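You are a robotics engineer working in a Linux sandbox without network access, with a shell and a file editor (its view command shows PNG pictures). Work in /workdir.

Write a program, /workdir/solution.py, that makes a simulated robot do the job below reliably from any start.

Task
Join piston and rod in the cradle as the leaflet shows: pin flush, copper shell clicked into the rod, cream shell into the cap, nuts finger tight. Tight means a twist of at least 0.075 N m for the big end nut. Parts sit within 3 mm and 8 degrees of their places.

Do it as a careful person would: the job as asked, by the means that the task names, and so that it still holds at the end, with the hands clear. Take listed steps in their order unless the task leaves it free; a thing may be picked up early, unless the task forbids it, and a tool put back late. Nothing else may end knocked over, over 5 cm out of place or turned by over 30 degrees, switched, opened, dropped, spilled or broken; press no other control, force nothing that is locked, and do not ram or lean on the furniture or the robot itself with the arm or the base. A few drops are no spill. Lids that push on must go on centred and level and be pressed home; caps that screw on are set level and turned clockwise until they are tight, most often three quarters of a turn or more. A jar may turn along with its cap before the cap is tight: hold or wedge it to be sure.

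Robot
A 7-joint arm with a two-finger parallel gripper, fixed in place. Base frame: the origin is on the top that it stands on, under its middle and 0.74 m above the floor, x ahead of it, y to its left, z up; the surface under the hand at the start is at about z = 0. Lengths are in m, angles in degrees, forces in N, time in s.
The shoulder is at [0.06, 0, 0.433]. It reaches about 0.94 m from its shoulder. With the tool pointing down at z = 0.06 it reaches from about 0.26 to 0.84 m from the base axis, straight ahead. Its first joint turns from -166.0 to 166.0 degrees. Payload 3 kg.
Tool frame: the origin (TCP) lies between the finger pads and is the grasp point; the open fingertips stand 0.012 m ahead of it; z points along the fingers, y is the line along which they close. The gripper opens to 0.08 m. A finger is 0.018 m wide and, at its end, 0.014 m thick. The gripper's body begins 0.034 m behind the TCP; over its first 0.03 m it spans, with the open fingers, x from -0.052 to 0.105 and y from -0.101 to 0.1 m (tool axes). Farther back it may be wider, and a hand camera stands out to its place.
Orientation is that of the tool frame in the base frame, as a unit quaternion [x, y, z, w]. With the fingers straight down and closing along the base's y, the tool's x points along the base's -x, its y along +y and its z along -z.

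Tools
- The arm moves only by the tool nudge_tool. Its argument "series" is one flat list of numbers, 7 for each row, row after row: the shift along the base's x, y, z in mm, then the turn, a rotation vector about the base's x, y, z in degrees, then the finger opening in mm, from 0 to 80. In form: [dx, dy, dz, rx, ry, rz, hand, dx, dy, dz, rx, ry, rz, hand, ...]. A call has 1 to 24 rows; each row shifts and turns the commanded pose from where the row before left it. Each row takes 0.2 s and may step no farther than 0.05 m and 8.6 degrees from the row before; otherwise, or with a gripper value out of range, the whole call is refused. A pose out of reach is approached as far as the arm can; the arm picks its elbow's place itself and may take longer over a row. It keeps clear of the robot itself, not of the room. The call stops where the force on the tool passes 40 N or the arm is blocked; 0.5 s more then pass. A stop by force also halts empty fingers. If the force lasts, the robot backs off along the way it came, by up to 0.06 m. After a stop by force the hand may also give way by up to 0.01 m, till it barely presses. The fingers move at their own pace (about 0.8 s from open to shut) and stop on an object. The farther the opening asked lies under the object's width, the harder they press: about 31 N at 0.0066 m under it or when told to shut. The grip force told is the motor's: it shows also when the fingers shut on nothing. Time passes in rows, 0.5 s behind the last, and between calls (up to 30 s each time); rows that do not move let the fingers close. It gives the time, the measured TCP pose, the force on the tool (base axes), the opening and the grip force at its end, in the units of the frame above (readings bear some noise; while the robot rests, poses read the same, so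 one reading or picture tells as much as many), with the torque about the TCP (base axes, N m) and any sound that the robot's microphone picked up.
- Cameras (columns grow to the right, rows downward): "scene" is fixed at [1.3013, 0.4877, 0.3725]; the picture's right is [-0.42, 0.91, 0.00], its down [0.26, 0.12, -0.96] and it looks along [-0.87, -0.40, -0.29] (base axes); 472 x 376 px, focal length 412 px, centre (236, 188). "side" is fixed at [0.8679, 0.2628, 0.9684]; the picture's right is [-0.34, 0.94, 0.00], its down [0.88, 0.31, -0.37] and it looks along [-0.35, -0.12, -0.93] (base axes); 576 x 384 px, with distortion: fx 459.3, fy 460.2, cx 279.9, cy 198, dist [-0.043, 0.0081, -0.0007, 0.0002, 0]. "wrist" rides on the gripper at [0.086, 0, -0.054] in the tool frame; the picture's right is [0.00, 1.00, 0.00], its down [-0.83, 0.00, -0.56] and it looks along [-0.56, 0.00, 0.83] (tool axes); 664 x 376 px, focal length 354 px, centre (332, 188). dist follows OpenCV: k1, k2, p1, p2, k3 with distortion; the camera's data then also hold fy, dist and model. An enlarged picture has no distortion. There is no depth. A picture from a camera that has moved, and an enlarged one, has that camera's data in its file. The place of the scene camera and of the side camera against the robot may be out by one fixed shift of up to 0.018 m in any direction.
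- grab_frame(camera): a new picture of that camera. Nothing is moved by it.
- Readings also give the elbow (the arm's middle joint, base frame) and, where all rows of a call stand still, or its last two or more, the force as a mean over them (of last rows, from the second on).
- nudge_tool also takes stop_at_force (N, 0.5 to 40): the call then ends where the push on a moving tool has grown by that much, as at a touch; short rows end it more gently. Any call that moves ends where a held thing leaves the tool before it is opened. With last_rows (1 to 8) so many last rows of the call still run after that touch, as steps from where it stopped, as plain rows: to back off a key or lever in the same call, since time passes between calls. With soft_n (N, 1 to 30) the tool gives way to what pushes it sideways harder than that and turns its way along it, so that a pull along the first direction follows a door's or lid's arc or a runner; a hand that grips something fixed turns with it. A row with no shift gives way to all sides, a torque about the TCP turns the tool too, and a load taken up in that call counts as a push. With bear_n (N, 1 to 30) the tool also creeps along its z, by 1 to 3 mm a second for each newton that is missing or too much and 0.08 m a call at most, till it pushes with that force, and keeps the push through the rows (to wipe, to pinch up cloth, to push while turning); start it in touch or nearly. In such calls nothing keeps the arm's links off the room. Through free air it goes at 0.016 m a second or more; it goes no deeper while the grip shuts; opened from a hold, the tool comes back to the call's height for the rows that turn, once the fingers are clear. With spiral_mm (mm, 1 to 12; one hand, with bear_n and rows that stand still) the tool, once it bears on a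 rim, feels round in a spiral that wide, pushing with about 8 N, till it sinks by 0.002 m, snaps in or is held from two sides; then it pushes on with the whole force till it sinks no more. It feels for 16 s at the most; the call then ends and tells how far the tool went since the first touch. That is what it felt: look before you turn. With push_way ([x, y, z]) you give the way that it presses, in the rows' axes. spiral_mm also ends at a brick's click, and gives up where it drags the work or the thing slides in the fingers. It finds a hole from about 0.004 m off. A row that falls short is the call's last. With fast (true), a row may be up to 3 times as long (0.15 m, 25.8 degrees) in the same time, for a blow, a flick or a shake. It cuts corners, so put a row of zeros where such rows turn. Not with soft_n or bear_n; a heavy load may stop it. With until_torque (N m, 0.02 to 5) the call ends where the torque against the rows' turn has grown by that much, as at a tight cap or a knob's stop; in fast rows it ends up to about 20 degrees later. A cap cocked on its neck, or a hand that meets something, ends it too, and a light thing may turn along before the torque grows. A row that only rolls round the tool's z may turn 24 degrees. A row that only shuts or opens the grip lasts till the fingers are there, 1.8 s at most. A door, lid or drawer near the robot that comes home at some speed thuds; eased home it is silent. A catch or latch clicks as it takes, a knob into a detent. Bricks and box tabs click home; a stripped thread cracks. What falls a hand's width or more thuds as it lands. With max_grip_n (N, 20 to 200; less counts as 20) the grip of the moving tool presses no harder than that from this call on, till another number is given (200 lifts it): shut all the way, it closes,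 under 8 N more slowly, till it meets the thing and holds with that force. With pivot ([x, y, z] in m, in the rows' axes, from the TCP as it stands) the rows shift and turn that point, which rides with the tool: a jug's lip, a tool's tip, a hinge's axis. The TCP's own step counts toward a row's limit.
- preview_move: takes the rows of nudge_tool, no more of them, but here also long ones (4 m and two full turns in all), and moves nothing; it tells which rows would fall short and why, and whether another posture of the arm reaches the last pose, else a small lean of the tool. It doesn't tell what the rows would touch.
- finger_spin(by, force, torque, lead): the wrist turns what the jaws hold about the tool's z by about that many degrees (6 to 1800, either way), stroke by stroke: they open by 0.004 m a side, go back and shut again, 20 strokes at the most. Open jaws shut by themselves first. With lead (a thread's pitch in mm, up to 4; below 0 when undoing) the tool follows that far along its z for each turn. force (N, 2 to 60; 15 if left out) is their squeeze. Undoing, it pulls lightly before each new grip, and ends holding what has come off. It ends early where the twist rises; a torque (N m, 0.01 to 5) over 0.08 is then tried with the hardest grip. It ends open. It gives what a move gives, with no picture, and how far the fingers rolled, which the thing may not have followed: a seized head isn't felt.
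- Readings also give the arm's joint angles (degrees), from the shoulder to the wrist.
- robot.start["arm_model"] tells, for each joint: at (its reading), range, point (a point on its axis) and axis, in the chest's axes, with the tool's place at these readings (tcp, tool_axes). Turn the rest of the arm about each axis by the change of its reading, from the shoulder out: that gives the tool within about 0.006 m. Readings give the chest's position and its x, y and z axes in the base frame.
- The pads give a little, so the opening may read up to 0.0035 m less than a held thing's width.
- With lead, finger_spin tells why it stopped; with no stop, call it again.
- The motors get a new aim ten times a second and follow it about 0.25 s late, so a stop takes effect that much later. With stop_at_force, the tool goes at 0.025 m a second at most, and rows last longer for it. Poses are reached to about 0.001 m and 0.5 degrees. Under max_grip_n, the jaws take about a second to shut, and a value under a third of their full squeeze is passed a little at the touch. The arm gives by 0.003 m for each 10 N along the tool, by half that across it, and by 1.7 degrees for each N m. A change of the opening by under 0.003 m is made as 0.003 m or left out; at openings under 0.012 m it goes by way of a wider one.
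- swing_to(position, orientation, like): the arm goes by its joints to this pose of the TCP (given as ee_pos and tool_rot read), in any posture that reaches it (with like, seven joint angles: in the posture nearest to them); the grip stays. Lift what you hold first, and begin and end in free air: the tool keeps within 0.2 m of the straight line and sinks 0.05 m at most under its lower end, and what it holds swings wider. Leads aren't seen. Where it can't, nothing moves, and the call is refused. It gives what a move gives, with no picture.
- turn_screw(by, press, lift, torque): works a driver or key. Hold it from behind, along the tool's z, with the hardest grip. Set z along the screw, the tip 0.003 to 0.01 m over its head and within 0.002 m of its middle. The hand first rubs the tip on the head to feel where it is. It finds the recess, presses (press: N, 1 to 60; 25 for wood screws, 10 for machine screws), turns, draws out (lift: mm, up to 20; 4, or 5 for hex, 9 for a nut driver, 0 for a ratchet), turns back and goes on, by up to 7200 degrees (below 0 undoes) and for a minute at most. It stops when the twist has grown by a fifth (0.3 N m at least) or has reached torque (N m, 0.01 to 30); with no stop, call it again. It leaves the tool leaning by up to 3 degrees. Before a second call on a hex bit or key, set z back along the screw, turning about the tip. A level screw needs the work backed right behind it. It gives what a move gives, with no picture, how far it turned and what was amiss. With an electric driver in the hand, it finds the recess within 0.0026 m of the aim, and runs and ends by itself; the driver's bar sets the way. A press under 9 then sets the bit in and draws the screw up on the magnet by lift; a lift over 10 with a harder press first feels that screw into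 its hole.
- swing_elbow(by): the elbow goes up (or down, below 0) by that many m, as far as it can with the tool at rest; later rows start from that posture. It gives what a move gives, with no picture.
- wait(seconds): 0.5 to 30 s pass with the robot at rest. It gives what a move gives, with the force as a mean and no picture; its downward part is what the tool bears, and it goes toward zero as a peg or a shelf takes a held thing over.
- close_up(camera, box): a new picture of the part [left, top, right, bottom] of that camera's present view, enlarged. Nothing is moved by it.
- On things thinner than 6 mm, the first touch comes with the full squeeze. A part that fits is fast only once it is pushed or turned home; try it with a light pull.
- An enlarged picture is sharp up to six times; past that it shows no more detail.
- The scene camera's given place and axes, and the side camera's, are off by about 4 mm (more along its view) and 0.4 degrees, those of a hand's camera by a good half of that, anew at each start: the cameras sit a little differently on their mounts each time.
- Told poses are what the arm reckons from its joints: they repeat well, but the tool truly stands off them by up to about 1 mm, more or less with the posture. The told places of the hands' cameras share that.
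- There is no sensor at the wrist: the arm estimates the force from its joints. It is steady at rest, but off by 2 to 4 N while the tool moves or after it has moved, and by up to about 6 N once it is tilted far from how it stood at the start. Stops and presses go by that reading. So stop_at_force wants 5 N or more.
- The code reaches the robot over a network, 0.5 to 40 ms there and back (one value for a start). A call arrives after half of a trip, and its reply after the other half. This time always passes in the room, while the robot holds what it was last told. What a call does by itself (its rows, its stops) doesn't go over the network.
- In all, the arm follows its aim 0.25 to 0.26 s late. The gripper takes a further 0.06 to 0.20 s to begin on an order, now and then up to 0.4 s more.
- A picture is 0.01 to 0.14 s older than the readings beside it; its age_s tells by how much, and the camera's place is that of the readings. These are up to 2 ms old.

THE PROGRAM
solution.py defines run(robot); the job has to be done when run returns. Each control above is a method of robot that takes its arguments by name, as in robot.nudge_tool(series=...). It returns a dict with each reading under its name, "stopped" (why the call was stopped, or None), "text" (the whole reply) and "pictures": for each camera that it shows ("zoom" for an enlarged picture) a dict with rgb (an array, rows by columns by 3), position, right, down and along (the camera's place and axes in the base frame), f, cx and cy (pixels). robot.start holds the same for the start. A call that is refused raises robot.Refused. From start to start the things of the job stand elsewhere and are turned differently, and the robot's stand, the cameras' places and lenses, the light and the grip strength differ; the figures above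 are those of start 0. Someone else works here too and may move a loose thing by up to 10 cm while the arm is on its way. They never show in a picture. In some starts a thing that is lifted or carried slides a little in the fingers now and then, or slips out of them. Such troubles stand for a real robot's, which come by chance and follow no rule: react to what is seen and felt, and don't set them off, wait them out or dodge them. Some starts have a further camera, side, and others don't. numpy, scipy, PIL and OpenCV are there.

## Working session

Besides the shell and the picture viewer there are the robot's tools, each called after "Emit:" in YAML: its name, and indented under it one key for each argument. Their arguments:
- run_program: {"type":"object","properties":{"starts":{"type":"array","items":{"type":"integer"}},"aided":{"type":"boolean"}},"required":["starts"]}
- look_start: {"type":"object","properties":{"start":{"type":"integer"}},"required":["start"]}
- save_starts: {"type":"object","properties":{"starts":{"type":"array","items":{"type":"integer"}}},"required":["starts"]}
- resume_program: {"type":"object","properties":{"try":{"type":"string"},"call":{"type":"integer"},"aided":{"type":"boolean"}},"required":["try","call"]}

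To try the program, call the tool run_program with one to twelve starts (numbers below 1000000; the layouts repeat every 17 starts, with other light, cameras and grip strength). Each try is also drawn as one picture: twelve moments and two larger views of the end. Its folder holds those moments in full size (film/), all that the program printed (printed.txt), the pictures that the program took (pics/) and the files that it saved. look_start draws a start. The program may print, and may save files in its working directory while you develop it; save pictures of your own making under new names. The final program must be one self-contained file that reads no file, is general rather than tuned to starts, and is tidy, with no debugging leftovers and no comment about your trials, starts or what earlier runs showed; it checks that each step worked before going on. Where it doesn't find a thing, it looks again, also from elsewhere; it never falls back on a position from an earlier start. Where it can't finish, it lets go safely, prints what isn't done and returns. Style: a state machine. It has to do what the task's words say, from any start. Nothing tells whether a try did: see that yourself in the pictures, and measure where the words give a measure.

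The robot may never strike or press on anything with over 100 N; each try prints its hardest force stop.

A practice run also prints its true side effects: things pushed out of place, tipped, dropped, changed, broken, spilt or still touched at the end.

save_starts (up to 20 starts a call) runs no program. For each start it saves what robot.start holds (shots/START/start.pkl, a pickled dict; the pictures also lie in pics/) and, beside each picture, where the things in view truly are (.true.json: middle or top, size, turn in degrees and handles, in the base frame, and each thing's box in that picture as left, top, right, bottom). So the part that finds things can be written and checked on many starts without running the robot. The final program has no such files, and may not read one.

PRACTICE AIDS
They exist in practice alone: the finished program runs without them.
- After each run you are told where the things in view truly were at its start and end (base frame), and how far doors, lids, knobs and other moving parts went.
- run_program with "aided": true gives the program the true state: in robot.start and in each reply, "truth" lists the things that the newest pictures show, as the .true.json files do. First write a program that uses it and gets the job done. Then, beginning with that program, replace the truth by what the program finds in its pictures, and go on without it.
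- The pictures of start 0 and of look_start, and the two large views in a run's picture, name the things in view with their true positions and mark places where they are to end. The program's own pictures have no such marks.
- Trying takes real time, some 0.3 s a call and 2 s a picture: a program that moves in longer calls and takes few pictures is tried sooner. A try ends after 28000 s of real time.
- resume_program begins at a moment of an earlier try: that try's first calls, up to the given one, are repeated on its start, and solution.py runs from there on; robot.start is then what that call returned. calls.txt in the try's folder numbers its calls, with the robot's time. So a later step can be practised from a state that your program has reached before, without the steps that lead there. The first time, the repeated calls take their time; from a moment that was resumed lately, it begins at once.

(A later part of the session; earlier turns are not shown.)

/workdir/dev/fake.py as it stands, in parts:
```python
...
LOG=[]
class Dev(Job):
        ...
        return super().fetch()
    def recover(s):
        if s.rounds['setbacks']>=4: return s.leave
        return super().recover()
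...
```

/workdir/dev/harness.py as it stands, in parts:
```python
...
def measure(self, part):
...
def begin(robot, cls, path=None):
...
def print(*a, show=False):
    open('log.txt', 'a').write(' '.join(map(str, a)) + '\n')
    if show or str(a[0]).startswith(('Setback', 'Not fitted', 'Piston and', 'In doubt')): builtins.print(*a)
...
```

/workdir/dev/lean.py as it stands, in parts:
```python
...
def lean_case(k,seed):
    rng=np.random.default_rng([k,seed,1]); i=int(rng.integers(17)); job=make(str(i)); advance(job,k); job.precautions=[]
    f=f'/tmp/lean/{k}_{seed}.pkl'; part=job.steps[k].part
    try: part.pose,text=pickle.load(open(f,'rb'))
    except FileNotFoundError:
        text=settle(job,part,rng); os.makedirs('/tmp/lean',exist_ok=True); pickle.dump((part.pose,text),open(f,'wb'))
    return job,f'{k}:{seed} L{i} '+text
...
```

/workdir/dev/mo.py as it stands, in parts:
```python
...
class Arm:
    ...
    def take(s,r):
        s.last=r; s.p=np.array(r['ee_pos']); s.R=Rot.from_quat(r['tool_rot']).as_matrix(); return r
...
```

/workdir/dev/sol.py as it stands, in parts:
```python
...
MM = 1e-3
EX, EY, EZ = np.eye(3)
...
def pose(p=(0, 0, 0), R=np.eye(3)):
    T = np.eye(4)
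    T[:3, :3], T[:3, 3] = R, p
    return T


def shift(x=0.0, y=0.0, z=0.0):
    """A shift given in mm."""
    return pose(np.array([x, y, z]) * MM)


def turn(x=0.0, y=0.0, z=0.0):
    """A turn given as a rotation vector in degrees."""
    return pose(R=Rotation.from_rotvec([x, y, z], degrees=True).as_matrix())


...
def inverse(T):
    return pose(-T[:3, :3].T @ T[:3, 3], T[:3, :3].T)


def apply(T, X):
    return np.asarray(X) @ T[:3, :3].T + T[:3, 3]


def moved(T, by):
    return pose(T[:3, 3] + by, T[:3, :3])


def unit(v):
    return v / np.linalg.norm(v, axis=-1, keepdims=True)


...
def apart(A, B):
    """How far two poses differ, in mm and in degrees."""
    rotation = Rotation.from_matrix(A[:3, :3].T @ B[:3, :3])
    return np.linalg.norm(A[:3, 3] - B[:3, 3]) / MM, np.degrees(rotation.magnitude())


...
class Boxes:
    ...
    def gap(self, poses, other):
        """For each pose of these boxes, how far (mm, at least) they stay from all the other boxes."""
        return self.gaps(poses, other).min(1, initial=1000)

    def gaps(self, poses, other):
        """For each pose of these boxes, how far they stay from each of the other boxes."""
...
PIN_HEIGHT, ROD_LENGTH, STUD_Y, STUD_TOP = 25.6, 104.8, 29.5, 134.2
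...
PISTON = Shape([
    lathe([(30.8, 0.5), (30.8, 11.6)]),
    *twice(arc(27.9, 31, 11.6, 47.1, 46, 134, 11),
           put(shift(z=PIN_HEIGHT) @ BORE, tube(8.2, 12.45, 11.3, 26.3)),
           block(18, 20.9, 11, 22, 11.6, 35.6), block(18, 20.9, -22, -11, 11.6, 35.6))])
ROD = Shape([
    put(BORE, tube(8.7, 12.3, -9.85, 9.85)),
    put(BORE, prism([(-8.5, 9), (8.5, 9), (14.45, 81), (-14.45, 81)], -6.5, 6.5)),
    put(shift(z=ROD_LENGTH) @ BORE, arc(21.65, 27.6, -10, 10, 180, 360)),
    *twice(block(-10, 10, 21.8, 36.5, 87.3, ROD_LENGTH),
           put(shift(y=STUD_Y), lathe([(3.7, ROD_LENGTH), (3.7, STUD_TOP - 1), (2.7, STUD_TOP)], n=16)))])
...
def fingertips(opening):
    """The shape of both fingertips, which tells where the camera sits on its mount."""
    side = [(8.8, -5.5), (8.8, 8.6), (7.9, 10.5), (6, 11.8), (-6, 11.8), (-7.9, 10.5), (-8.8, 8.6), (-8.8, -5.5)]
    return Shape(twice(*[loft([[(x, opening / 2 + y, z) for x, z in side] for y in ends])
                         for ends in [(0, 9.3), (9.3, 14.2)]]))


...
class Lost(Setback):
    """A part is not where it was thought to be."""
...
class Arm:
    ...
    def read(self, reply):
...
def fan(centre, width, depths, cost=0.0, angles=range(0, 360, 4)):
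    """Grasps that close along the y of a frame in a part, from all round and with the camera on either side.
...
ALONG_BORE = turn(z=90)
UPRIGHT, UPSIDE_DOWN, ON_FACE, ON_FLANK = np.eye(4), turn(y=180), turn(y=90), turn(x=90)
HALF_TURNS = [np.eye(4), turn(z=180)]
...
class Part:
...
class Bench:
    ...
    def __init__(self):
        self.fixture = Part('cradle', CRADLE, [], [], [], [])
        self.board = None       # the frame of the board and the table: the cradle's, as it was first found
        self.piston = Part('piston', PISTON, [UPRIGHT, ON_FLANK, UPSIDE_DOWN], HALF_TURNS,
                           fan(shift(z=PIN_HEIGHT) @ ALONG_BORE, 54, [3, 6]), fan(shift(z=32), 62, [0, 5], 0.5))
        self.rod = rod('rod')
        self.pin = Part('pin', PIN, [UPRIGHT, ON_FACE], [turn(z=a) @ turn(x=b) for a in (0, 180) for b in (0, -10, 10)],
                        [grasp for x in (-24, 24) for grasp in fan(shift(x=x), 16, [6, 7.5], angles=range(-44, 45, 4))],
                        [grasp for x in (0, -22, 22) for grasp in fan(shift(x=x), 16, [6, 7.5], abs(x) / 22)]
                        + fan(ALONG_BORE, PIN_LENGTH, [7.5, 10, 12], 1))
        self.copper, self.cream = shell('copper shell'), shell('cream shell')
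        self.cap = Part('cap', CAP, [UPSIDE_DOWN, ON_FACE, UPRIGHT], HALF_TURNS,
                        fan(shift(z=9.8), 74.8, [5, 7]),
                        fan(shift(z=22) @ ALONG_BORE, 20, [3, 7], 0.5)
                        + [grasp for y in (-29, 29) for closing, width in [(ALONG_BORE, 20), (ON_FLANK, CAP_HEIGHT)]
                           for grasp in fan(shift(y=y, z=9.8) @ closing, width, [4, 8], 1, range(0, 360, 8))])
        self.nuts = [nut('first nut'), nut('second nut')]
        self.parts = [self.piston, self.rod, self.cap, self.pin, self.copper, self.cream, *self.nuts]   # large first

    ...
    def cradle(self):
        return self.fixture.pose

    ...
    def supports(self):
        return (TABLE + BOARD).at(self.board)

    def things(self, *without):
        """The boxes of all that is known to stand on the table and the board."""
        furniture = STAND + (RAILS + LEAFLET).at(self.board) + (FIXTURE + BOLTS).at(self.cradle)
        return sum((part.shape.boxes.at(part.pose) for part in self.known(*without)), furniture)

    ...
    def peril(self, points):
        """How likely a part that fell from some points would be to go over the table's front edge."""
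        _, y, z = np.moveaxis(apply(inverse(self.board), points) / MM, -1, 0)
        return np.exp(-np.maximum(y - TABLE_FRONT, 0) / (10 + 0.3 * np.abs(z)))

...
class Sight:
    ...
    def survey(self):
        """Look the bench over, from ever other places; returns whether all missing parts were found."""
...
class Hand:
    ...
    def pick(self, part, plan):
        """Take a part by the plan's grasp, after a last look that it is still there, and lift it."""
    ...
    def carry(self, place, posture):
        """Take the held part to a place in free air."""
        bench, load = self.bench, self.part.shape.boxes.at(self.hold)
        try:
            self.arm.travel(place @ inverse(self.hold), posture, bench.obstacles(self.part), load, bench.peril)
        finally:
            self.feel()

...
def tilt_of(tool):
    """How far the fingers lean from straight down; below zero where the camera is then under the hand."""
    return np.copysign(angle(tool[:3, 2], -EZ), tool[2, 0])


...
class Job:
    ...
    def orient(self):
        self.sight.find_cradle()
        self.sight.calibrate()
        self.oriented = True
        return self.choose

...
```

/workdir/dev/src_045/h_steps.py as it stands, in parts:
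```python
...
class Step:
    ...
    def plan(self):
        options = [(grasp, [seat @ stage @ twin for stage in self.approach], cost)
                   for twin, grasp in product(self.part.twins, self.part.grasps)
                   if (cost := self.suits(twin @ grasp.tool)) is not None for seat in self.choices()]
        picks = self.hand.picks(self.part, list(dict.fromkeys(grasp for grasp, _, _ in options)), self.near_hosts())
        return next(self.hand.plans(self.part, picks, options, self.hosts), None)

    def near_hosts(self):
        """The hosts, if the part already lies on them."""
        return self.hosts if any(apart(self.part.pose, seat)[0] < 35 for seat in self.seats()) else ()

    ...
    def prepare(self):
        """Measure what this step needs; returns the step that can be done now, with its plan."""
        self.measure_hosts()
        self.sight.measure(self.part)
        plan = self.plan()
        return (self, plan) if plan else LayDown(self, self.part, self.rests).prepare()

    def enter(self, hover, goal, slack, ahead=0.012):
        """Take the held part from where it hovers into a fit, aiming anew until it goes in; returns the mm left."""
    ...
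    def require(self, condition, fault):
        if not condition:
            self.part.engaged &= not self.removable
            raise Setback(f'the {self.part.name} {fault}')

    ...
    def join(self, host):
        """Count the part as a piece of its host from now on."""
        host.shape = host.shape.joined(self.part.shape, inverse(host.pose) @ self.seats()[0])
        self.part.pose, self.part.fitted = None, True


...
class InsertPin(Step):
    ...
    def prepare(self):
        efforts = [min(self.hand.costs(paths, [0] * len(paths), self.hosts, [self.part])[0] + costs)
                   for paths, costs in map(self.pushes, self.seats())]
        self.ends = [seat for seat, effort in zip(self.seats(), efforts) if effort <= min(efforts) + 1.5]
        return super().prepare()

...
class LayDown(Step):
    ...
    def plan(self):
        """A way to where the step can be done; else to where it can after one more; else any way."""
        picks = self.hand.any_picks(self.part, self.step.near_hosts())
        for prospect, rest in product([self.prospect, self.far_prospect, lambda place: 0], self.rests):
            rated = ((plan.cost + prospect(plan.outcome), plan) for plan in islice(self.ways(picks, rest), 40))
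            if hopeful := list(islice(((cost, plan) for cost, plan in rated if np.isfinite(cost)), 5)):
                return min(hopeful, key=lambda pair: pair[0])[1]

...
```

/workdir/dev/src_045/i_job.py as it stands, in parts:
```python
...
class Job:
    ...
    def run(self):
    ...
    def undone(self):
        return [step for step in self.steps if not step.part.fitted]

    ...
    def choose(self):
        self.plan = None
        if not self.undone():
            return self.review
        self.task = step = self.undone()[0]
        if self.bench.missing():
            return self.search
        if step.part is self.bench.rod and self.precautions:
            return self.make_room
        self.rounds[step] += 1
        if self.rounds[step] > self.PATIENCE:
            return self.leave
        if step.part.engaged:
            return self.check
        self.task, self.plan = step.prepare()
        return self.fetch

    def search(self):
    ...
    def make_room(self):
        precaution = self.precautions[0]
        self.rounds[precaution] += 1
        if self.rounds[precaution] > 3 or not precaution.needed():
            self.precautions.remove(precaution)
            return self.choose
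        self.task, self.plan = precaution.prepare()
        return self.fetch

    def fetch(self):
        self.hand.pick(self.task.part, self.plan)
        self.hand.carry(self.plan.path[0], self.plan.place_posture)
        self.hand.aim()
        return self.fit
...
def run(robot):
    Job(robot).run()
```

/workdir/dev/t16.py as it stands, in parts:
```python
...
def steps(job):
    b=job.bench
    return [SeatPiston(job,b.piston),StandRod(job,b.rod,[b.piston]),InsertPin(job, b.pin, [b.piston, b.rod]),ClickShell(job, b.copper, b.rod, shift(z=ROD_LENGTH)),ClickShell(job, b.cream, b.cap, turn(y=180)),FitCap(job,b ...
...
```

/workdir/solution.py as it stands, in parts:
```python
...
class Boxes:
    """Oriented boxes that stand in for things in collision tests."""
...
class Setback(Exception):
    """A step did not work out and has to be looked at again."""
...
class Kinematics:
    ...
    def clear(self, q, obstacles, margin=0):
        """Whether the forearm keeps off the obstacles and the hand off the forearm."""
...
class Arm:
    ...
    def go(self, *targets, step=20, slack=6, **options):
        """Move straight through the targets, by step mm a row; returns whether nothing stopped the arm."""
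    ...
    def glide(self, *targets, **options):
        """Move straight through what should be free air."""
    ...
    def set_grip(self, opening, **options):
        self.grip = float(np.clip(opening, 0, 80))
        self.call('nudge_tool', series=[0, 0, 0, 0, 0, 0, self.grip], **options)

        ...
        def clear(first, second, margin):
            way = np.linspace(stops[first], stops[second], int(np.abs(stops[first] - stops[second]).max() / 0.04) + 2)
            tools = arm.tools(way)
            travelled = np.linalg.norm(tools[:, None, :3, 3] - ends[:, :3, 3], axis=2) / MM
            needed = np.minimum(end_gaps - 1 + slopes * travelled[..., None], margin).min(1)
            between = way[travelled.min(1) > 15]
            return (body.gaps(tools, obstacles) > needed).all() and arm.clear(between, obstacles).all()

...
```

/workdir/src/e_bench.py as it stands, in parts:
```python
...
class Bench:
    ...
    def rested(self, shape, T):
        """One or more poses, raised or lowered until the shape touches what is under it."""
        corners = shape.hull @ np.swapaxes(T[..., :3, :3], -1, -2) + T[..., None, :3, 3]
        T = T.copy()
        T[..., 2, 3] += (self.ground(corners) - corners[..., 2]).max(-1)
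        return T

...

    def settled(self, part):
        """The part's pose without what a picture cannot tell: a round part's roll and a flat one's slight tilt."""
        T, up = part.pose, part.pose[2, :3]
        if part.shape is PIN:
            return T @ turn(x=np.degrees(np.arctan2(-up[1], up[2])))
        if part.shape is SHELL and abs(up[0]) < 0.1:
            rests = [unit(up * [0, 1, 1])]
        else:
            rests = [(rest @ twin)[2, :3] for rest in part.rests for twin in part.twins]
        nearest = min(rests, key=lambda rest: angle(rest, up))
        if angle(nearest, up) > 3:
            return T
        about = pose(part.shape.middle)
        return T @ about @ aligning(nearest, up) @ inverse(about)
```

```bash
cd /workdir && cp dev/src_045/e_bench.py src/e_bench.py && python3 - <<'E'
p='src/e_bench.py'; s=open(p).read()
old=s[s.index("        self.piston = Part('piston'"):s.index("        self.pin = Part('pin'")]
new='''        self.piston = Part('piston', PISTON, [UPRIGHT, ON_FLANK, UPSIDE_DOWN], HALF_TURNS,
                           fan(shift(z=PIN_HEIGHT) @ ALONG_BORE, 54, [3, 6]),
                           [grasp for a in range(-70, 71, 14) for grasp in
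                            fan(shift(z=32) @ turn(z=a), min(62, 69 - abs(a) / 6), [0, 5], 0.5 + abs(a) / 25)])
        self.rod = Part('rod', ROD, [ON_FACE, turn(x=103)], HALF_TURNS,
                        fan(shift(z=60), 25.8, [5]) + fan(shift(z=62) @ ALONG_BORE, 13, [5], 2),
                        fan(shift(z=96), 73, [5], 1) + fan(shift(z=40), 22.5, [5], 1.5)
                        + fan(shift(z=44) @ ALONG_BORE, 13, [5, 9], 2.5))
'''
s=s.replace(old,new); open(p,'w').write(s)

p='src/g_hand.py'; s=open(p).read()
s+='''
    def slides(self, part):
        """The few best shifts (cost, vector) by which a part can slide to where it is easier to take."""
        bench, body, slides = self.bench, part.shape.boxes, []
        around = bench.supports() + bench.things(part)
        least = np.minimum(body.gaps(part.pose, around), 1) - 1.5
        for heading, length in product(range(0, 360, 15), (0.02, 0.04, 0.06)):
            way = apply(turn(z=heading), length * EX)
            places = [moved(part.pose, share * way) for share in np.linspace(0.1, 1, 10)]
            if (body.gaps(places, around) > least).all() and bench.peril(part.middle + way) < 0.05:
                reach = np.linalg.norm(part.middle + way - bench.cradle[:3, 3])
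                slides.append((6 * np.exp(-body.gap(places[-1], bench.things(part))[0] / 30) + 5 * reach, way))
        return sorted(slides, key=lambda slide: slide[0])[:12]

    def drag(self, part):
        """Set the shut fingertips on a part that no grasp can take, and slide it out into the open."""
        arm, corners = self.arm, apply(part.pose, part.shape.corners)
        tops = corners[corners[:, 2] > corners[:, 2].max() - 1.5 * MM]
        tops = tops[::len(tops) // 4 + 1]
        tops = tops + 3 * MM * unit((part.middle - tops) * [1, 1, 0] + 1e-9)
        paths, costs = [], []
        for heading, tilt in product(range(0, 360, 20), (0, 20, -20, 35, -35, 50, 62)):
            tool = turn(z=heading) @ turn(y=180 - tilt)
            nose = max(fingertips(0).corners, key=lambda corner: -apply(tool, corner)[2]) * [1, 0, 1]
            for top, (cost, way) in product(tops, slides):
                touch = pose(top) @ tool @ pose(-nose)
                paths.append([moved(touch @ shift(z=-25), EZ * 8 * MM), touch, moved(touch, way)])
                costs.append(cost + abs(tilt) / 30)
'''
E
python3 - <<'E'
import sys; sys.path.insert(0,'/workdir/dev')
from sol import *
for tilt in (0,20,-20,50):
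    T=turn(y=180-tilt); print(tilt, T[:3,2].round(2), tilt_of(T))
E
```

```text
0 [ 0.  0. -1.] -0.0
20 [ 0.34  0.   -0.94] -20.00000000000001
-20 [-0.34  0.   -0.94] 19.999999999999975
50 [ 0.77  0.   -0.64] -50.0
```

```bash
cd /workdir && python3 - <<'E'
p='src/e_bench.py'; s=open(p).read()
new='''    def slides(self, part, count=12):
        """The shifts by which a part can slide out into the open, each with its cost."""
        body, things, slides = part.shape.boxes, self.things(part), []
        around = self.supports() + things
        least = np.minimum(body.gaps(part.pose, around), 1) - 1.5
        for heading, length in product(range(0, 360, 15), (0.02, 0.04, 0.06)):
            way = apply(turn(z=heading), length * EX)
            places, end = [moved(part.pose, share * way) for share in np.linspace(0.1, 1, 10)], part.middle + way
            if (body.gaps(places, around) > least).all():
                low, high = body.gap(places[-1], things)[0], Boxes([[-1, 1, -1, 1, 40, 90]]).gap(pose(end), things)[0]
                remote = (np.hypot(end[0] - 0.06, end[1]) - 0.48) / 0.2
                slides.append((4 * np.exp(-low / 15) + 12 * np.exp(-high / 60) + remote ** 2 + 40 * self.peril(end), way))
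        return sorted(slides, key=lambda slide: slide[0])[:count]

    def settled(self, part):'''
s=s.replace("    def settled(self, part):",new); open(p,'w').write(s)

p='src/g_hand.py'; s=open(p).read()
s+='''
    def touches(self, part, hosts, count=25):
        """The best ways (cost, pose on the way, pose at the touch) to set the shut fingertips on top of a part."""
        corners, tips, paths = apply(part.pose, part.shape.corners), fingertips(0).corners * [1, 0, 1], []
        tops = corners[corners[:, 2] > corners[:, 2].max() - 1.5 * MM]
        for top, heading, tilt in product(tops[::len(tops) // 4 + 1], range(0, 360, 20), (-35, -20, 0, 20, 35, 50, 62)):
            tool = turn(z=heading) @ turn(y=180 + tilt)
            inward = 3 * MM * unit((part.middle - top) * [1, 1, 0] + 1e-9)
            touch = pose(top + inward) @ tool @ pose(-tips[apply(tool, tips)[:, 2].argmin()])
            paths.append([moved(touch @ shift(z=-25), 6 * MM * EZ), touch])
        costs = self.costs(paths, [0] * len(paths), [part, *hosts])[0] + [2 + 2 * touch[2, 2] for _, touch in paths]
        return [(costs[k], *paths[k]) for k in np.argsort(costs)[:count] if np.isfinite(costs[k])]

    def drag(self, part, hosts):
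        """Slide a part that no grasp can take out into the open, with the shut fingertips on top of it."""
        arm, options = self.arm, list(product(self.touches(part, hosts), self.bench.slides(part)))
        if not options:
            raise Setback(f'the {part.name} cannot be got at')
        paths = [[start, touch, moved(touch, way)] for (_, start, touch), (_, way) in options]
        start, touch, end = self.reach(paths, [a[0] + b[0] for a, b in options], 0, [part, *hosts])
        arm.glide(moved(touch, 6 * MM * EZ))
        arm.go(moved(touch, -3 * MM * EZ), step=1.5, stop_at_force=5)
        pressing = moved(arm.pose, -1.2 * MM * EZ)
        arm.go(pressing, moved(pressing, (end - touch)[:3, 3]), step=4, stop_at_force=20)
        part.pose = moved(part.pose, (arm.pose - pressing)[:3, 3] * [1, 1, 0])
        arm.glide(moved(arm.pose, (start - touch)[:3, 3]))
        arm.set_grip(60)
'''
open(p,'w').write(s)

p='src/h_steps.py'; s=open(p).read()
s=s.replace('''        plan = self.plan()
        self.require(plan, 'cannot be got at')
        return self, plan
''','''        return self, self.plan()
''')
s=s.replace("returns the step that can be done now, with its plan.","returns the step that can be done now, with its plan if there is one.")
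open(p,'w').write(s)

p='src/i_job.py'; s=open(p).read()
s=s.replace('''        self.task, self.plan = step.prepare()
        return self.fetch
''','''        self.task, self.plan = step.prepare()
        return self.fetch if self.plan else self.drag_out
''')
s=s.replace('''        self.task, self.plan = precaution.prepare()
        return self.fetch
''','''        self.task, self.plan = precaution.prepare()
        return self.fetch if self.plan else self.drag_out

    def drag_out(self):
        self.hand.drag(self.task.part, self.task.step.near_hosts())
        return self.choose
''')
open(p,'w').write(s)
p='dev/fake.py'; s=open(p).read()
s=s.replace("    def recover(s):","""    def drag_out(s):
        p=s.task.part; a=p.middle; t=time.time(); r=super().drag_out(); LOG.append(f"Drag:{p.name[:3]} {(s.bench.cradle[:3,:3].T@(p.middle-a)/MM)[:2].round()} {time.time()-t:.0f}s")
        if p.shape.boxes.gap(p.pose,s.bench.things(p))[0]>3: p.pose=s.bench.rested(p.shape,p.pose)
        return r
    def recover(s):""",1)
open(p,'w').write(s)
E
./build.sh; awk 'length>120' solution.py; cd dev; cat > t_lcase.py <<'E'
from lean import *
for a in sys.argv[1:]:
    k,seed=map(int,a.split(':')); LOG.clear(); job,text=lean_case(k,seed)
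    job.steps=job.steps[:k+1]; job.review=job.leave=lambda:None; job.PATIENCE=6
    try: job.run()
    except Exception: LOG.append(traceback.format_exc())
    print(text,'FAIL' if job.undone() else 'OK',' | '.join(dict.fromkeys(LOG)).replace('\n',''),flush=True)
E
(OMP_NUM_THREADS=1 python3 t_lcase.py 1:2 1:13 1:21 1:26 2:15 > /tmp/l1.txt 2>&1 & OMP_NUM_THREADS=1 python3 t_lcase.py 5:9 0:23 0:25 6:7 6:22 > /tmp/l2.txt 2>&1; wait); cat /tmp/l1.txt /tmp/l2.txt; python3 t_931.py | tail -1
```

```text
                slides.append((4 * np.exp(-low / 15) + 12 * np.exp(-high / 60) + remote ** 2 + 40 * self.peril(end), way))
1:2 L10 lean rod [-10. 130.  22.] up[-1.   0.3  0.1] FAIL Drag:rod [-40.   0.] 3s | Drag:rod [-19.  -5.] 1s | Drag:rod [-60.   0.] 2s | Drag:rod [-19.  -5.] 2s
1:13 L7 lean rod [-49.  84.  36.] up[-1.  -0.   0.2] OK Drag:rod [-60.  -0.] 2s | Lay:rod c6.7 | Sta:rod c3.7
1:21 L5 lean rod [73. -6. 35.] up[ 1. -0.  0.] OK Drag:rod [14. 14.] 1s | Lay:rod c15.3 skew 8s | Sta:rod c3.9
1:26 L16 lean rod [-72.  40.  39.] up[ 1.  -0.   0.1] OK Drag:rod [-42.  42.] 2s | Lay:rod c9.4 | Sta:rod c3.7
2:15 L9 lean pin [41. 31. 32.] up[-0.  -0.7  0.7] OK Drag:pin [40. -0.] 2s | Ins:pin c1.8
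5:9 L8 lean cap [-53.  13.  39.] up[-0. -0.  1.] OK Drag:cap [-58. -15.] 2s | Fit:cap c4.7
0:23 L5 lean piston [-111.   60.   41.] up[ 0.7  0.7 -0. ] OK Lay:pis c11.0 skew 13s | Sea:pis c2.3
0:25 L4 lean piston [-70. -24.  53.] up[-0.7  0.7  0. ] OK Lay:pis c9.9 skew 7s | Sea:pis c2.4
6:7 L16 lean first nut [33. 58. 31.] up[-1.  0. -0.] OK Drag:fir [ 58. -16.] 1s | Lay:fir c9.8 skew 6s | Run:fir c2.1
6:22 L14 lean first nut [23. 49. 31.] up[-0.  0.  1.] FAIL   !! Setback: the first nut cannot be got at.
Lay:rod c10.5 skew 6s | Sta:rod c5.7
```

```bash
cd /workdir && python3 - <<'E'
p='src/e_bench.py'; s=open(p).read()
s=s.replace('''                remote = (np.hypot(end[0] - 0.06, end[1]) - 0.48) / 0.2
                slides.append((4 * np.exp(-low / 15) + 12 * np.exp(-high / 60) + remote ** 2 + 40 * self.peril(end), way))
''','''                cost = 4 * np.exp(-low / 15) + 12 * np.exp(-high / 60) + 40 * self.peril(end)
                slides.append((cost + ((np.hypot(end[0] - 0.06, end[1]) - 0.48) / 0.2) ** 2, way))
''')
open(p,'w').write(s)
E
cat > dev/r_drop.py <<'E'

# practice: drag each kind of part, then let parts go on purpose over the cradle and recover
MAX_SETBACKS = 30
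class Dropper(Dev):
    def fetch(self):
        task = self.task; key = ('drops', task.part.name)
        if isinstance(task, LayDown) or self.rounds[key] >= DROPS.get(task.part.name, 0): return super().fetch()
        self.rounds[key] += 1
        self.hand.pick(task.part, self.plan); self.hand.carry(self.plan.path[0], self.plan.place_posture)
        self.arm.set_grip(self.plan.grasp.width + 15); self.hand.part = None
        raise Lost(task.part, 'was let go for practice')
    def drag_out(self):
        print('drag', self.task.part.name, self.arm.robot.n, apply(inverse(self.bench.cradle), self.task.part.middle) / MM, show=True); return super().drag_out()
DROPS = {'piston': 1, 'rod': 2, 'pin': 1, 'cap': 1, 'copper shell': 0, 'second nut': 1}
def run(robot):
    job = begin(robot, Dropper); b = job.bench
    try:
        job.orient(); job.sight.survey()
        for part in [b.nuts[0], b.cream, b.cap, b.rod]:
            try:
                job.sight.measure(part); a, T = part.middle, part.pose
                job.hand.drag(part, ()); told = part.middle - a; n = job.arm.robot.n
                try: job.sight.measure(part)
                except Lost: part.pose = None; job.sight.survey()
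                print('dragged', part.name, n, (told / MM)[:2].round(), ((part.middle - a) / MM).round(), 'turned', round(apart(T, part.pose)[1]), show=True)
            except Setback as e:
                print('Setback in practice', e); job.recover()
        job.orient = job.choose; job.run()
    except Exception: print(traceback.format_exc(), show=True)
E
./build.sh dev/harness.py dev/r_drop.py
```

```text
(no output)
```

Emit:
run_program:
  starts: [0,2,7,11,13,14,15,16]

```text
start 0: the program ran to its end; ended at 1767 s after 1407 calls; force stops 0; side effects: none; picture: runs/047_start0/film.png
truly, at the start (base frame, m): slipper piston middle [0.349, 0.077, 0.036], turned -10.0 degrees; forged rod middle [0.379, -0.038, 0.022], turned -53.0 degrees; bright piston pin middle [0.604, 0.343, 0.02], turned -41.0 degrees; big end cap middle [0.53, 0.027, 0.027], turned 96.0 degrees; copper rod shell middle [0.49, 0.364, 0.023], turned -9.0 degrees; cream cap shell middle [0.545, 0.277, 0.023], turned -100.0 degrees; big end nut middle [0.648, 0.088, 0.007], turned -86.0 degrees; big end nut middle [0.757, 0.368, 0.007], turned -45.0 degrees; piston cradle middle [0.449, 0.173, 0.089], turned 45.0 degrees; piston job board middle [0.463, 0.159, 0.012], turned 45.0 degrees
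truly, at the end (base frame, m): slipper piston middle [0.45, 0.174, 0.07], turned 53.0 degrees; forged rod middle [0.421, 0.125, 0.065], turned 54.0 degrees; bright piston pin middle [0.604, 0.343, 0.02], turned -45.0 degrees; big end cap middle [0.53, 0.026, 0.027], turned 99.0 degrees; copper rod shell middle [0.49, 0.364, 0.023], turned -9.0 degrees; cream cap shell middle [0.545, 0.277, 0.023], turned -98.0 degrees; big end nut middle [0.657, 0.118, 0.007], turned -86.0 degrees; big end nut middle [0.757, 0.368, 0.007], turned -45.0 degrees; piston cradle middle [0.449, 0.173, 0.089], turned 45.0 degrees
dragged first nut 122 [10. 38.] [ 9. 31. -0.] turned 0
dragged cream shell 139 [ 14. -14.] [-0. -0. -0.] turned 2
dragged cap 160 [17. 11.] [-0. -0. -0.] turned 3
dragged rod 180 [ 32. -19.] [ 8. -4.  0.] turned 4
Setback: the piston has slipped out of the fingers.
Setback: the rod has slipped out of the fingers.
Setback: the rod was let go for practice.
Setback: the rod has shifted in the fingers.
Setback: the rod has shifted in the fingers.
Setback: the rod has shifted in the fingers.
Setback: the rod has shifted in the fingers.
Setback: the rod has shifted in the fingers.
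Setback: the rod has slipped out of the fingers.
Setback: the rod has slipped out of the fingers.
Setback: the rod has shifted in the fingers.
Setback: the rod has been moved.
Setback: the rod sits too crooked in the fingers.
Not fitted: rod, pin, copper shell, cream shell, cap, first nut, second nut.

start 2: the program ran to its end; ended at 917 s after 764 calls; force stops 0; side effects: none; picture: runs/047_start2/film.png
truly, at the start (base frame, m): slipper piston middle [0.314, 0.18, 0.036], turned 161.0 degrees; forged rod middle [0.379, 0.033, 0.022], turned -54.0 degrees; bright piston pin middle [0.604, 0.414, 0.02], turned -42.0 degrees; big end cap middle [0.546, 0.16, 0.027], turned 88.0 degrees; copper rod shell middle [0.525, 0.401, 0.023], turned -59.0 degrees; cream cap shell middle [0.625, 0.208, 0.023], turned -143.0 degrees; big end nut middle [0.633, 0.543, 0.007], turned 97.0 degrees; big end nut middle [0.601, 0.311, 0.019], turned -44.0 degrees; piston cradle middle [0.449, 0.244, 0.089], turned 45.0 degrees; piston job board middle [0.463, 0.23, 0.012], turned 45.0 degrees; piston leaflet middle [0.179, 0.432, 0.133], turned 38.0 degrees
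truly, at the end (base frame, m): slipper piston middle [0.46, 0.219, 0.078], turned -149.0 degrees; forged rod middle [0.386, 0.029, 0.022], turned -32.0 degrees; bright piston pin middle [0.604, 0.414, 0.02], turned -45.0 degrees; big end cap middle [0.552, 0.165, 0.027], turned 57.0 degrees; copper rod shell middle [0.525, 0.401, 0.023], turned -59.0 degrees; cream cap shell middle [0.624, 0.209, 0.023], turned -135.0 degrees; big end nut middle [0.633, 0.543, 0.007], turned 97.0 degrees; big end nut middle [0.613, 0.314, 0.019], turned -74.0 degrees; piston cradle middle [0.449, 0.244, 0.089], turned 45.0 degrees
dragged first nut 133 [59. 15.] [12.  3.  0.] turned 104
dragged cream shell 185 [51. 30.] [-0.  1. -0.] turned 8
dragged cap 241 [  0. -61.] [7. 5. 0.] turned 31
dragged rod 292 [ 34. -20.] [ 7. -4. -0.] turned 3
Setback: the piston was let go for practice.
Setback: the piston is nowhere to be seen.
Setback: the piston is not in its place.
Setback: the piston is nowhere to be seen.
Setback: the piston is not in its place.
Setback: the piston is nowhere to be seen.
Not fitted: piston, rod, pin, copper shell, cream shell, cap, first nut, second nut.

start 7: the program ran to its end; ended at 2052 s after 1657 calls; force stops 0; side effects: none; picture: runs/047_start7/film.png
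truly, at the start (base frame, m): slipper piston middle [0.273, 0.211, 0.036], turned -168.0 degrees; forged rod middle [0.344, 0.068, 0.022], turned -52.0 degrees; bright piston pin middle [0.569, 0.449, 0.02], turned -41.0 degrees; big end cap middle [0.496, 0.183, 0.027], turned 169.0 degrees; copper rod shell middle [0.506, 0.374, 0.023], turned 141.0 degrees; cream cap shell middle [0.443, 0.435, 0.023], turned 18.0 degrees; big end nut middle [0.755, 0.339, 0.007], turned 176.0 degrees; big end nut middle [0.523, 0.1, 0.007], turned 127.0 degrees; piston leaflet middle [0.241, 0.549, 0.133], turned 52.0 degrees; piston cradle middle [0.414, 0.279, 0.089], turned 45.0 degrees; piston job board middle [0.428, 0.265, 0.012], turned 45.0 degrees
truly, at the end (base frame, m): slipper piston middle [0.414, 0.28, 0.07], turned 57.0 degrees; forged rod middle [0.382, 0.223, 0.061], turned 55.0 degrees; bright piston pin middle [0.569, 0.449, 0.02], turned -45.0 degrees; big end cap middle [0.496, 0.183, 0.027], turned 169.0 degrees; copper rod shell middle [0.506, 0.374, 0.023], turned 141.0 degrees; cream cap shell middle [0.44, 0.443, 0.023], turned 18.0 degrees; big end nut middle [0.753, 0.335, 0.007], turned 178.0 degrees; big end nut middle [0.523, 0.1, 0.007], turned 127.0 degrees; piston cradle middle [0.414, 0.28, 0.089], turned 45.0 degrees
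dragged first nut 115 [-50. -30.] [-1. -4.  0.] turned 118
dragged cream shell 167 [20. 34.] [-3.  7. -0.] turned 0
dragged cap 223 [58. 15.] [ 0. -0. -1.] turned 180
dragged rod 275 [ 35. -20.] [14. -8. -0.] turned 5
Setback: the piston was let go for practice.
Setback: the rod was let go for practice.
Setback: the rod was let go for practice.
Setback: the rod has shifted in the fingers.
Setback: the rod has shifted in the fingers.
Setback: the rod has shifted in the fingers.
Setback: the arm finds no way to its goal.
Setback: the rod has shifted in the fingers.
Setback: the rod has shifted in the fingers.
Setback: the rod has shifted in the fingers.
Setback: the rod is not where it seemed to be.
Setback: the arm finds no way to its goal.
Not fitted: rod, pin, copper shell, cream shell, cap, first nut, second nut.

start 11: the program ran to its end; ended at 2051 s after 1586 calls; force stops 1, the hardest at 40 N; side effects: none; picture: runs/047_start11/film.png
truly, at the start (base frame, m): slipper piston middle [0.23, -0.14, 0.036], turned 0.0 degrees; forged rod middle [0.241, -0.245, 0.022], turned -98.0 degrees; bright piston pin middle [0.67, -0.135, 0.02], turned -87.0 degrees; big end cap middle [0.581, -0.101, 0.027], turned -57.0 degrees; copper rod shell middle [0.598, -0.176, 0.023], turned 74.0 degrees; cream cap shell middle [0.622, -0.354, 0.011], turned 136.0 degrees; big end nut middle [0.507, -0.283, 0.019], turned 94.0 degrees; big end nut middle [0.453, -0.336, 0.007], turned 57.0 degrees; piston leaflet middle [0.446, 0.127, 0.133], turned -5.0 degrees; crane pump handle middle [0.88, 0.382, 0.374], turned to -0.0 degrees (shut 0.0, open 40.0)
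truly, at the end (base frame, m): slipper piston middle [0.44, -0.145, 0.069], turned 179.0 degrees; forged rod middle [0.439, -0.138, 0.132], turned -1.0 degrees; bright piston pin middle [0.439, -0.145, 0.071], turned 89.0 degrees; big end cap middle [0.439, -0.12, 0.219], turned 0.0 degrees; copper rod shell middle [0.439, -0.134, 0.164], turned 179.0 degrees; cream cap shell middle [0.439, -0.121, 0.215], turned 179.0 degrees; big end nut middle [0.507, -0.283, 0.019], turned 94.0 degrees; big end nut middle [0.419, -0.338, 0.007], turned 57.0 degrees; piston cradle middle [0.44, -0.145, 0.089], turned 0.0 degrees
truly, parts that move: crane pump handle turns from 0 (shut) to 40 (open) degrees: -0 at the start, -0 to -0 on the way, -0 at the end
dragged first nut 110 [-40.   0.] [-34.  -1.   0.] turned 0
dragged cream shell 126 [-13.  14.] [-3. -2.  1.] turned 174
dragged cap 146 [30. 51.] [ 4. -1. -0.] turned 164
dragged rod 203 [  9. -37.] [  3. -10.   0.] turned 4
Setback: the piston was let go for practice.
Setback: the piston is nowhere to be seen.
Setback: the piston is not in its place.
Setback: the piston is nowhere to be seen.
Setback: the piston is not in its place.
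Setback: the rod was let go for practice.
Setback: the rod was let go for practice.
Setback: the pin was let go for practice.
Setback: the cap has slipped out of the fingers.
Setback: the cap was let go for practice.
Setback: the cap is nowhere to be seen.
Not fitted: cap, first nut, second nut.

start 13: the program ran to its end; ended at 991 s after 756 calls; force stops 0; side effects: none; picture: runs/047_start13/film.png
truly, at the start (base frame, m): slipper piston middle [0.34, 0.23, 0.036], turned 90.0 degrees; forged rod middle [0.445, 0.241, 0.022], turned -12.0 degrees; bright piston pin middle [0.335, 0.67, 0.02], turned 3.0 degrees; big end cap middle [0.508, 0.571, 0.027], turned 15.0 degrees; copper rod shell middle [0.36, 0.33, 0.023], turned -92.0 degrees; cream cap shell middle [0.391, 0.575, 0.023], turned -4.0 degrees; big end nut middle [0.466, 0.361, 0.019], turned -14.0 degrees; big end nut middle [0.534, 0.47, 0.007], turned 176.0 degrees
truly, at the end (base frame, m): slipper piston middle [0.38, 0.44, 0.078], turned 90.0 degrees; forged rod middle [0.456, 0.246, 0.022], turned 10.0 degrees; bright piston pin middle [0.335, 0.67, 0.02], turned 0.0 degrees; big end cap middle [0.506, 0.581, 0.027], turned 14.0 degrees; copper rod shell middle [0.36, 0.33, 0.023], turned -92.0 degrees; cream cap shell middle [0.391, 0.575, 0.023], turned -6.0 degrees; big end nut middle [0.473, 0.371, 0.019], turned -28.0 degrees; big end nut middle [0.534, 0.47, 0.007], turned 176.0 degrees; piston cradle middle [0.345, 0.44, 0.089], turned 90.0 degrees
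dragged first nut 121 [28. 28.] [ 7. 10.  0.] turned 91
dragged cream shell 174 [19. 33.] [-0. -0. -0.] turned 2
dragged cap 227 [-10.  39.] [-2. 10.  0.] turned 1
dragged rod 284 [38.  9.] [11.  4. -0.] turned 4
Setback: the piston was let go for practice.
Setback: the piston is nowhere to be seen.
Setback: the piston is not in its place.
Setback: the piston is nowhere to be seen.
Setback: the piston is not in its place.
Setback: the piston is nowhere to be seen.
Not fitted: piston, rod, pin, copper shell, cream shell, cap, first nut, second nut.

start 14: the program ran to its end; ended at 907 s after 695 calls; force stops 0; side effects: none; picture: runs/047_start14/film.png
truly, at the start (base frame, m): slipper piston middle [0.277, 0.241, 0.036], turned 45.0 degrees; forged rod middle [0.309, 0.104, 0.022], turned -52.0 degrees; bright piston pin middle [0.534, 0.485, 0.02], turned -42.0 degrees; big end cap middle [0.686, 0.507, 0.015], turned -167.0 degrees; copper rod shell middle [0.457, 0.125, 0.011], turned 102.0 degrees; cream cap shell middle [0.41, 0.176, 0.023], turned -178.0 degrees; big end nut middle [0.538, 0.21, 0.007], turned 69.0 degrees; big end nut middle [0.616, 0.265, 0.007], turned -103.0 degrees
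truly, at the end (base frame, m): slipper piston middle [0.403, 0.29, 0.078], turned 45.0 degrees; forged rod middle [0.327, 0.087, 0.022], turned -32.0 degrees; bright piston pin middle [0.534, 0.485, 0.02], turned -44.0 degrees; big end cap middle [0.685, 0.559, 0.015], turned -168.0 degrees; copper rod shell middle [0.457, 0.125, 0.011], turned 102.0 degrees; cream cap shell middle [0.41, 0.175, 0.023], turned -177.0 degrees; big end nut middle [0.538, 0.21, 0.007], turned 69.0 degrees; big end nut middle [0.625, 0.3, 0.007], turned -103.0 degrees; piston cradle middle [0.378, 0.315, 0.089], turned 45.0 degrees
dragged first nut 116 [10. 38.] [ 9. 35.  0.] turned 0
dragged cream shell 135 [51. 30.] [-1. -1. -0.] turned 1
dragged cap 194 [-1. 60.] [-0. 52.  0.] turned 1
dragged rod 213 [ 41. -41.] [ 19. -17.  -0.] turned 7
Setback: the piston was let go for practice.
Setback: the piston is nowhere to be seen.
Setback: the piston is not in its place.
Setback: the piston is nowhere to be seen.
Setback: the piston is not in its place.
Setback: the piston is nowhere to be seen.
Not fitted: piston, rod, pin, copper shell, cream shell, cap, first nut, second nut.

start 15: the program ran to its end; ended at 976 s after 788 calls; force stops 0; side effects: none; picture: runs/047_start15/film.png
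truly, at the start (base frame, m): slipper piston middle [0.362, 0.239, 0.036], turned -12.0 degrees; forged rod middle [0.202, 0.139, 0.022], turned -65.0 degrees; bright piston pin middle [0.428, 0.52, 0.02], turned -42.0 degrees; big end cap middle [0.358, 0.45, 0.027], turned 128.0 degrees; copper rod shell middle [0.604, 0.513, 0.011], turned -10.0 degrees; cream cap shell middle [0.445, 0.303, 0.023], turned 27.0 degrees; big end nut middle [0.634, 0.424, 0.007], turned 142.0 degrees; big end nut middle [0.345, 0.499, 0.019], turned 46.0 degrees; piston job board middle [0.286, 0.336, 0.012], turned 45.0 degrees; piston cradle middle [0.272, 0.35, 0.089], turned 45.0 degrees
truly, at the end (base frame, m): slipper piston middle [0.284, 0.327, 0.078], turned 33.0 degrees; forged rod middle [0.21, 0.136, 0.022], turned -39.0 degrees; bright piston pin middle [0.428, 0.52, 0.02], turned -45.0 degrees; big end cap middle [0.359, 0.456, 0.027], turned 104.0 degrees; copper rod shell middle [0.604, 0.513, 0.011], turned -10.0 degrees; cream cap shell middle [0.448, 0.298, 0.023], turned 18.0 degrees; big end nut middle [0.634, 0.424, 0.007], turned 142.0 degrees; big end nut middle [0.336, 0.511, 0.019], turned 56.0 degrees; piston cradle middle [0.272, 0.35, 0.089], turned 45.0 degrees
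dragged first nut 114 [-28.  28.] [-9. 11.  0.] turned 114
dragged cream shell 172 [52. 30.] [ 3. -5. -0.] turned 171
dragged cap 229 [ 35. -20.] [2. 6. 0.] turned 156
dragged rod 290 [ 8. -5.] [ 8. -3.  0.] turned 3
Setback: the piston was let go for practice.
Setback: the piston is nowhere to be seen.
Setback: the piston is not in its place.
Setback: the piston is nowhere to be seen.
Setback: the piston is not in its place.
Setback: the piston is nowhere to be seen.
Not fitted: piston, rod, pin, copper shell, cream shell, cap, first nut, second nut.

start 16: the program ran to its end; ended at 2816 s after 2060 calls; force stops 0; side effects: none; picture: runs/047_start16/film.png
truly, at the start (base frame, m): slipper piston middle [0.201, 0.211, 0.036], turned 67.0 degrees; forged rod middle [0.273, 0.068, 0.022], turned -57.0 degrees; bright piston pin middle [0.499, 0.449, 0.02], turned -42.0 degrees; big end cap middle [0.511, 0.243, 0.027], turned 36.0 degrees; copper rod shell middle [0.477, 0.209, 0.023], turned 13.0 degrees; cream cap shell middle [0.512, 0.331, 0.023], turned 85.0 degrees; big end nut middle [0.58, 0.545, 0.007], turned 18.0 degrees; big end nut middle [0.321, 0.407, 0.019], turned -71.0 degrees; piston cradle middle [0.343, 0.279, 0.089], turned 45.0 degrees; piston job board middle [0.357, 0.265, 0.012], turned 45.0 degrees
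truly, at the end (base frame, m): slipper piston middle [0.343, 0.279, 0.069], turned -137.0 degrees; forged rod middle [0.338, 0.284, 0.132], turned -136.0 degrees; bright piston pin middle [0.343, 0.279, 0.071], turned 133.0 degrees; big end cap middle [0.333, 0.291, 0.19], turned 44.0 degrees; copper rod shell middle [0.335, 0.287, 0.164], turned 44.0 degrees; cream cap shell middle [0.333, 0.29, 0.186], turned 44.0 degrees; big end nut middle [0.343, 0.272, 0.206], turned 68.0 degrees; big end nut middle [0.311, 0.312, 0.198], turned -70.0 degrees; piston cradle middle [0.343, 0.279, 0.089], turned 45.0 degrees
dragged first nut 132 [43. 43.] [10. 10. -0.] turned 119
dragged cream shell 190 [61.  0.] [ 2. -2. -0.] turned 10
dragged cap 241 [40. -0.] [ 9. -9.  0.] turned 170
dragged rod 263 [ 4. -2.] [ 6. -2. -0.] turned 3
Setback: the piston was let go for practice.
Setback: the rod was let go for practice.
Setback: the rod was let go for practice.
Setback: the pin was let go for practice.
Setback: the cap was let go for practice.
Setback: the second nut was let go for practice.
Setback: the second nut is nowhere to be seen.
Setback: the second nut is not on its stud.
Setback: the second nut is nowhere to be seen.
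Setback: the second nut is not on its stud.
Setback: the second nut is nowhere to be seen.
Not fitted: second nut.
```

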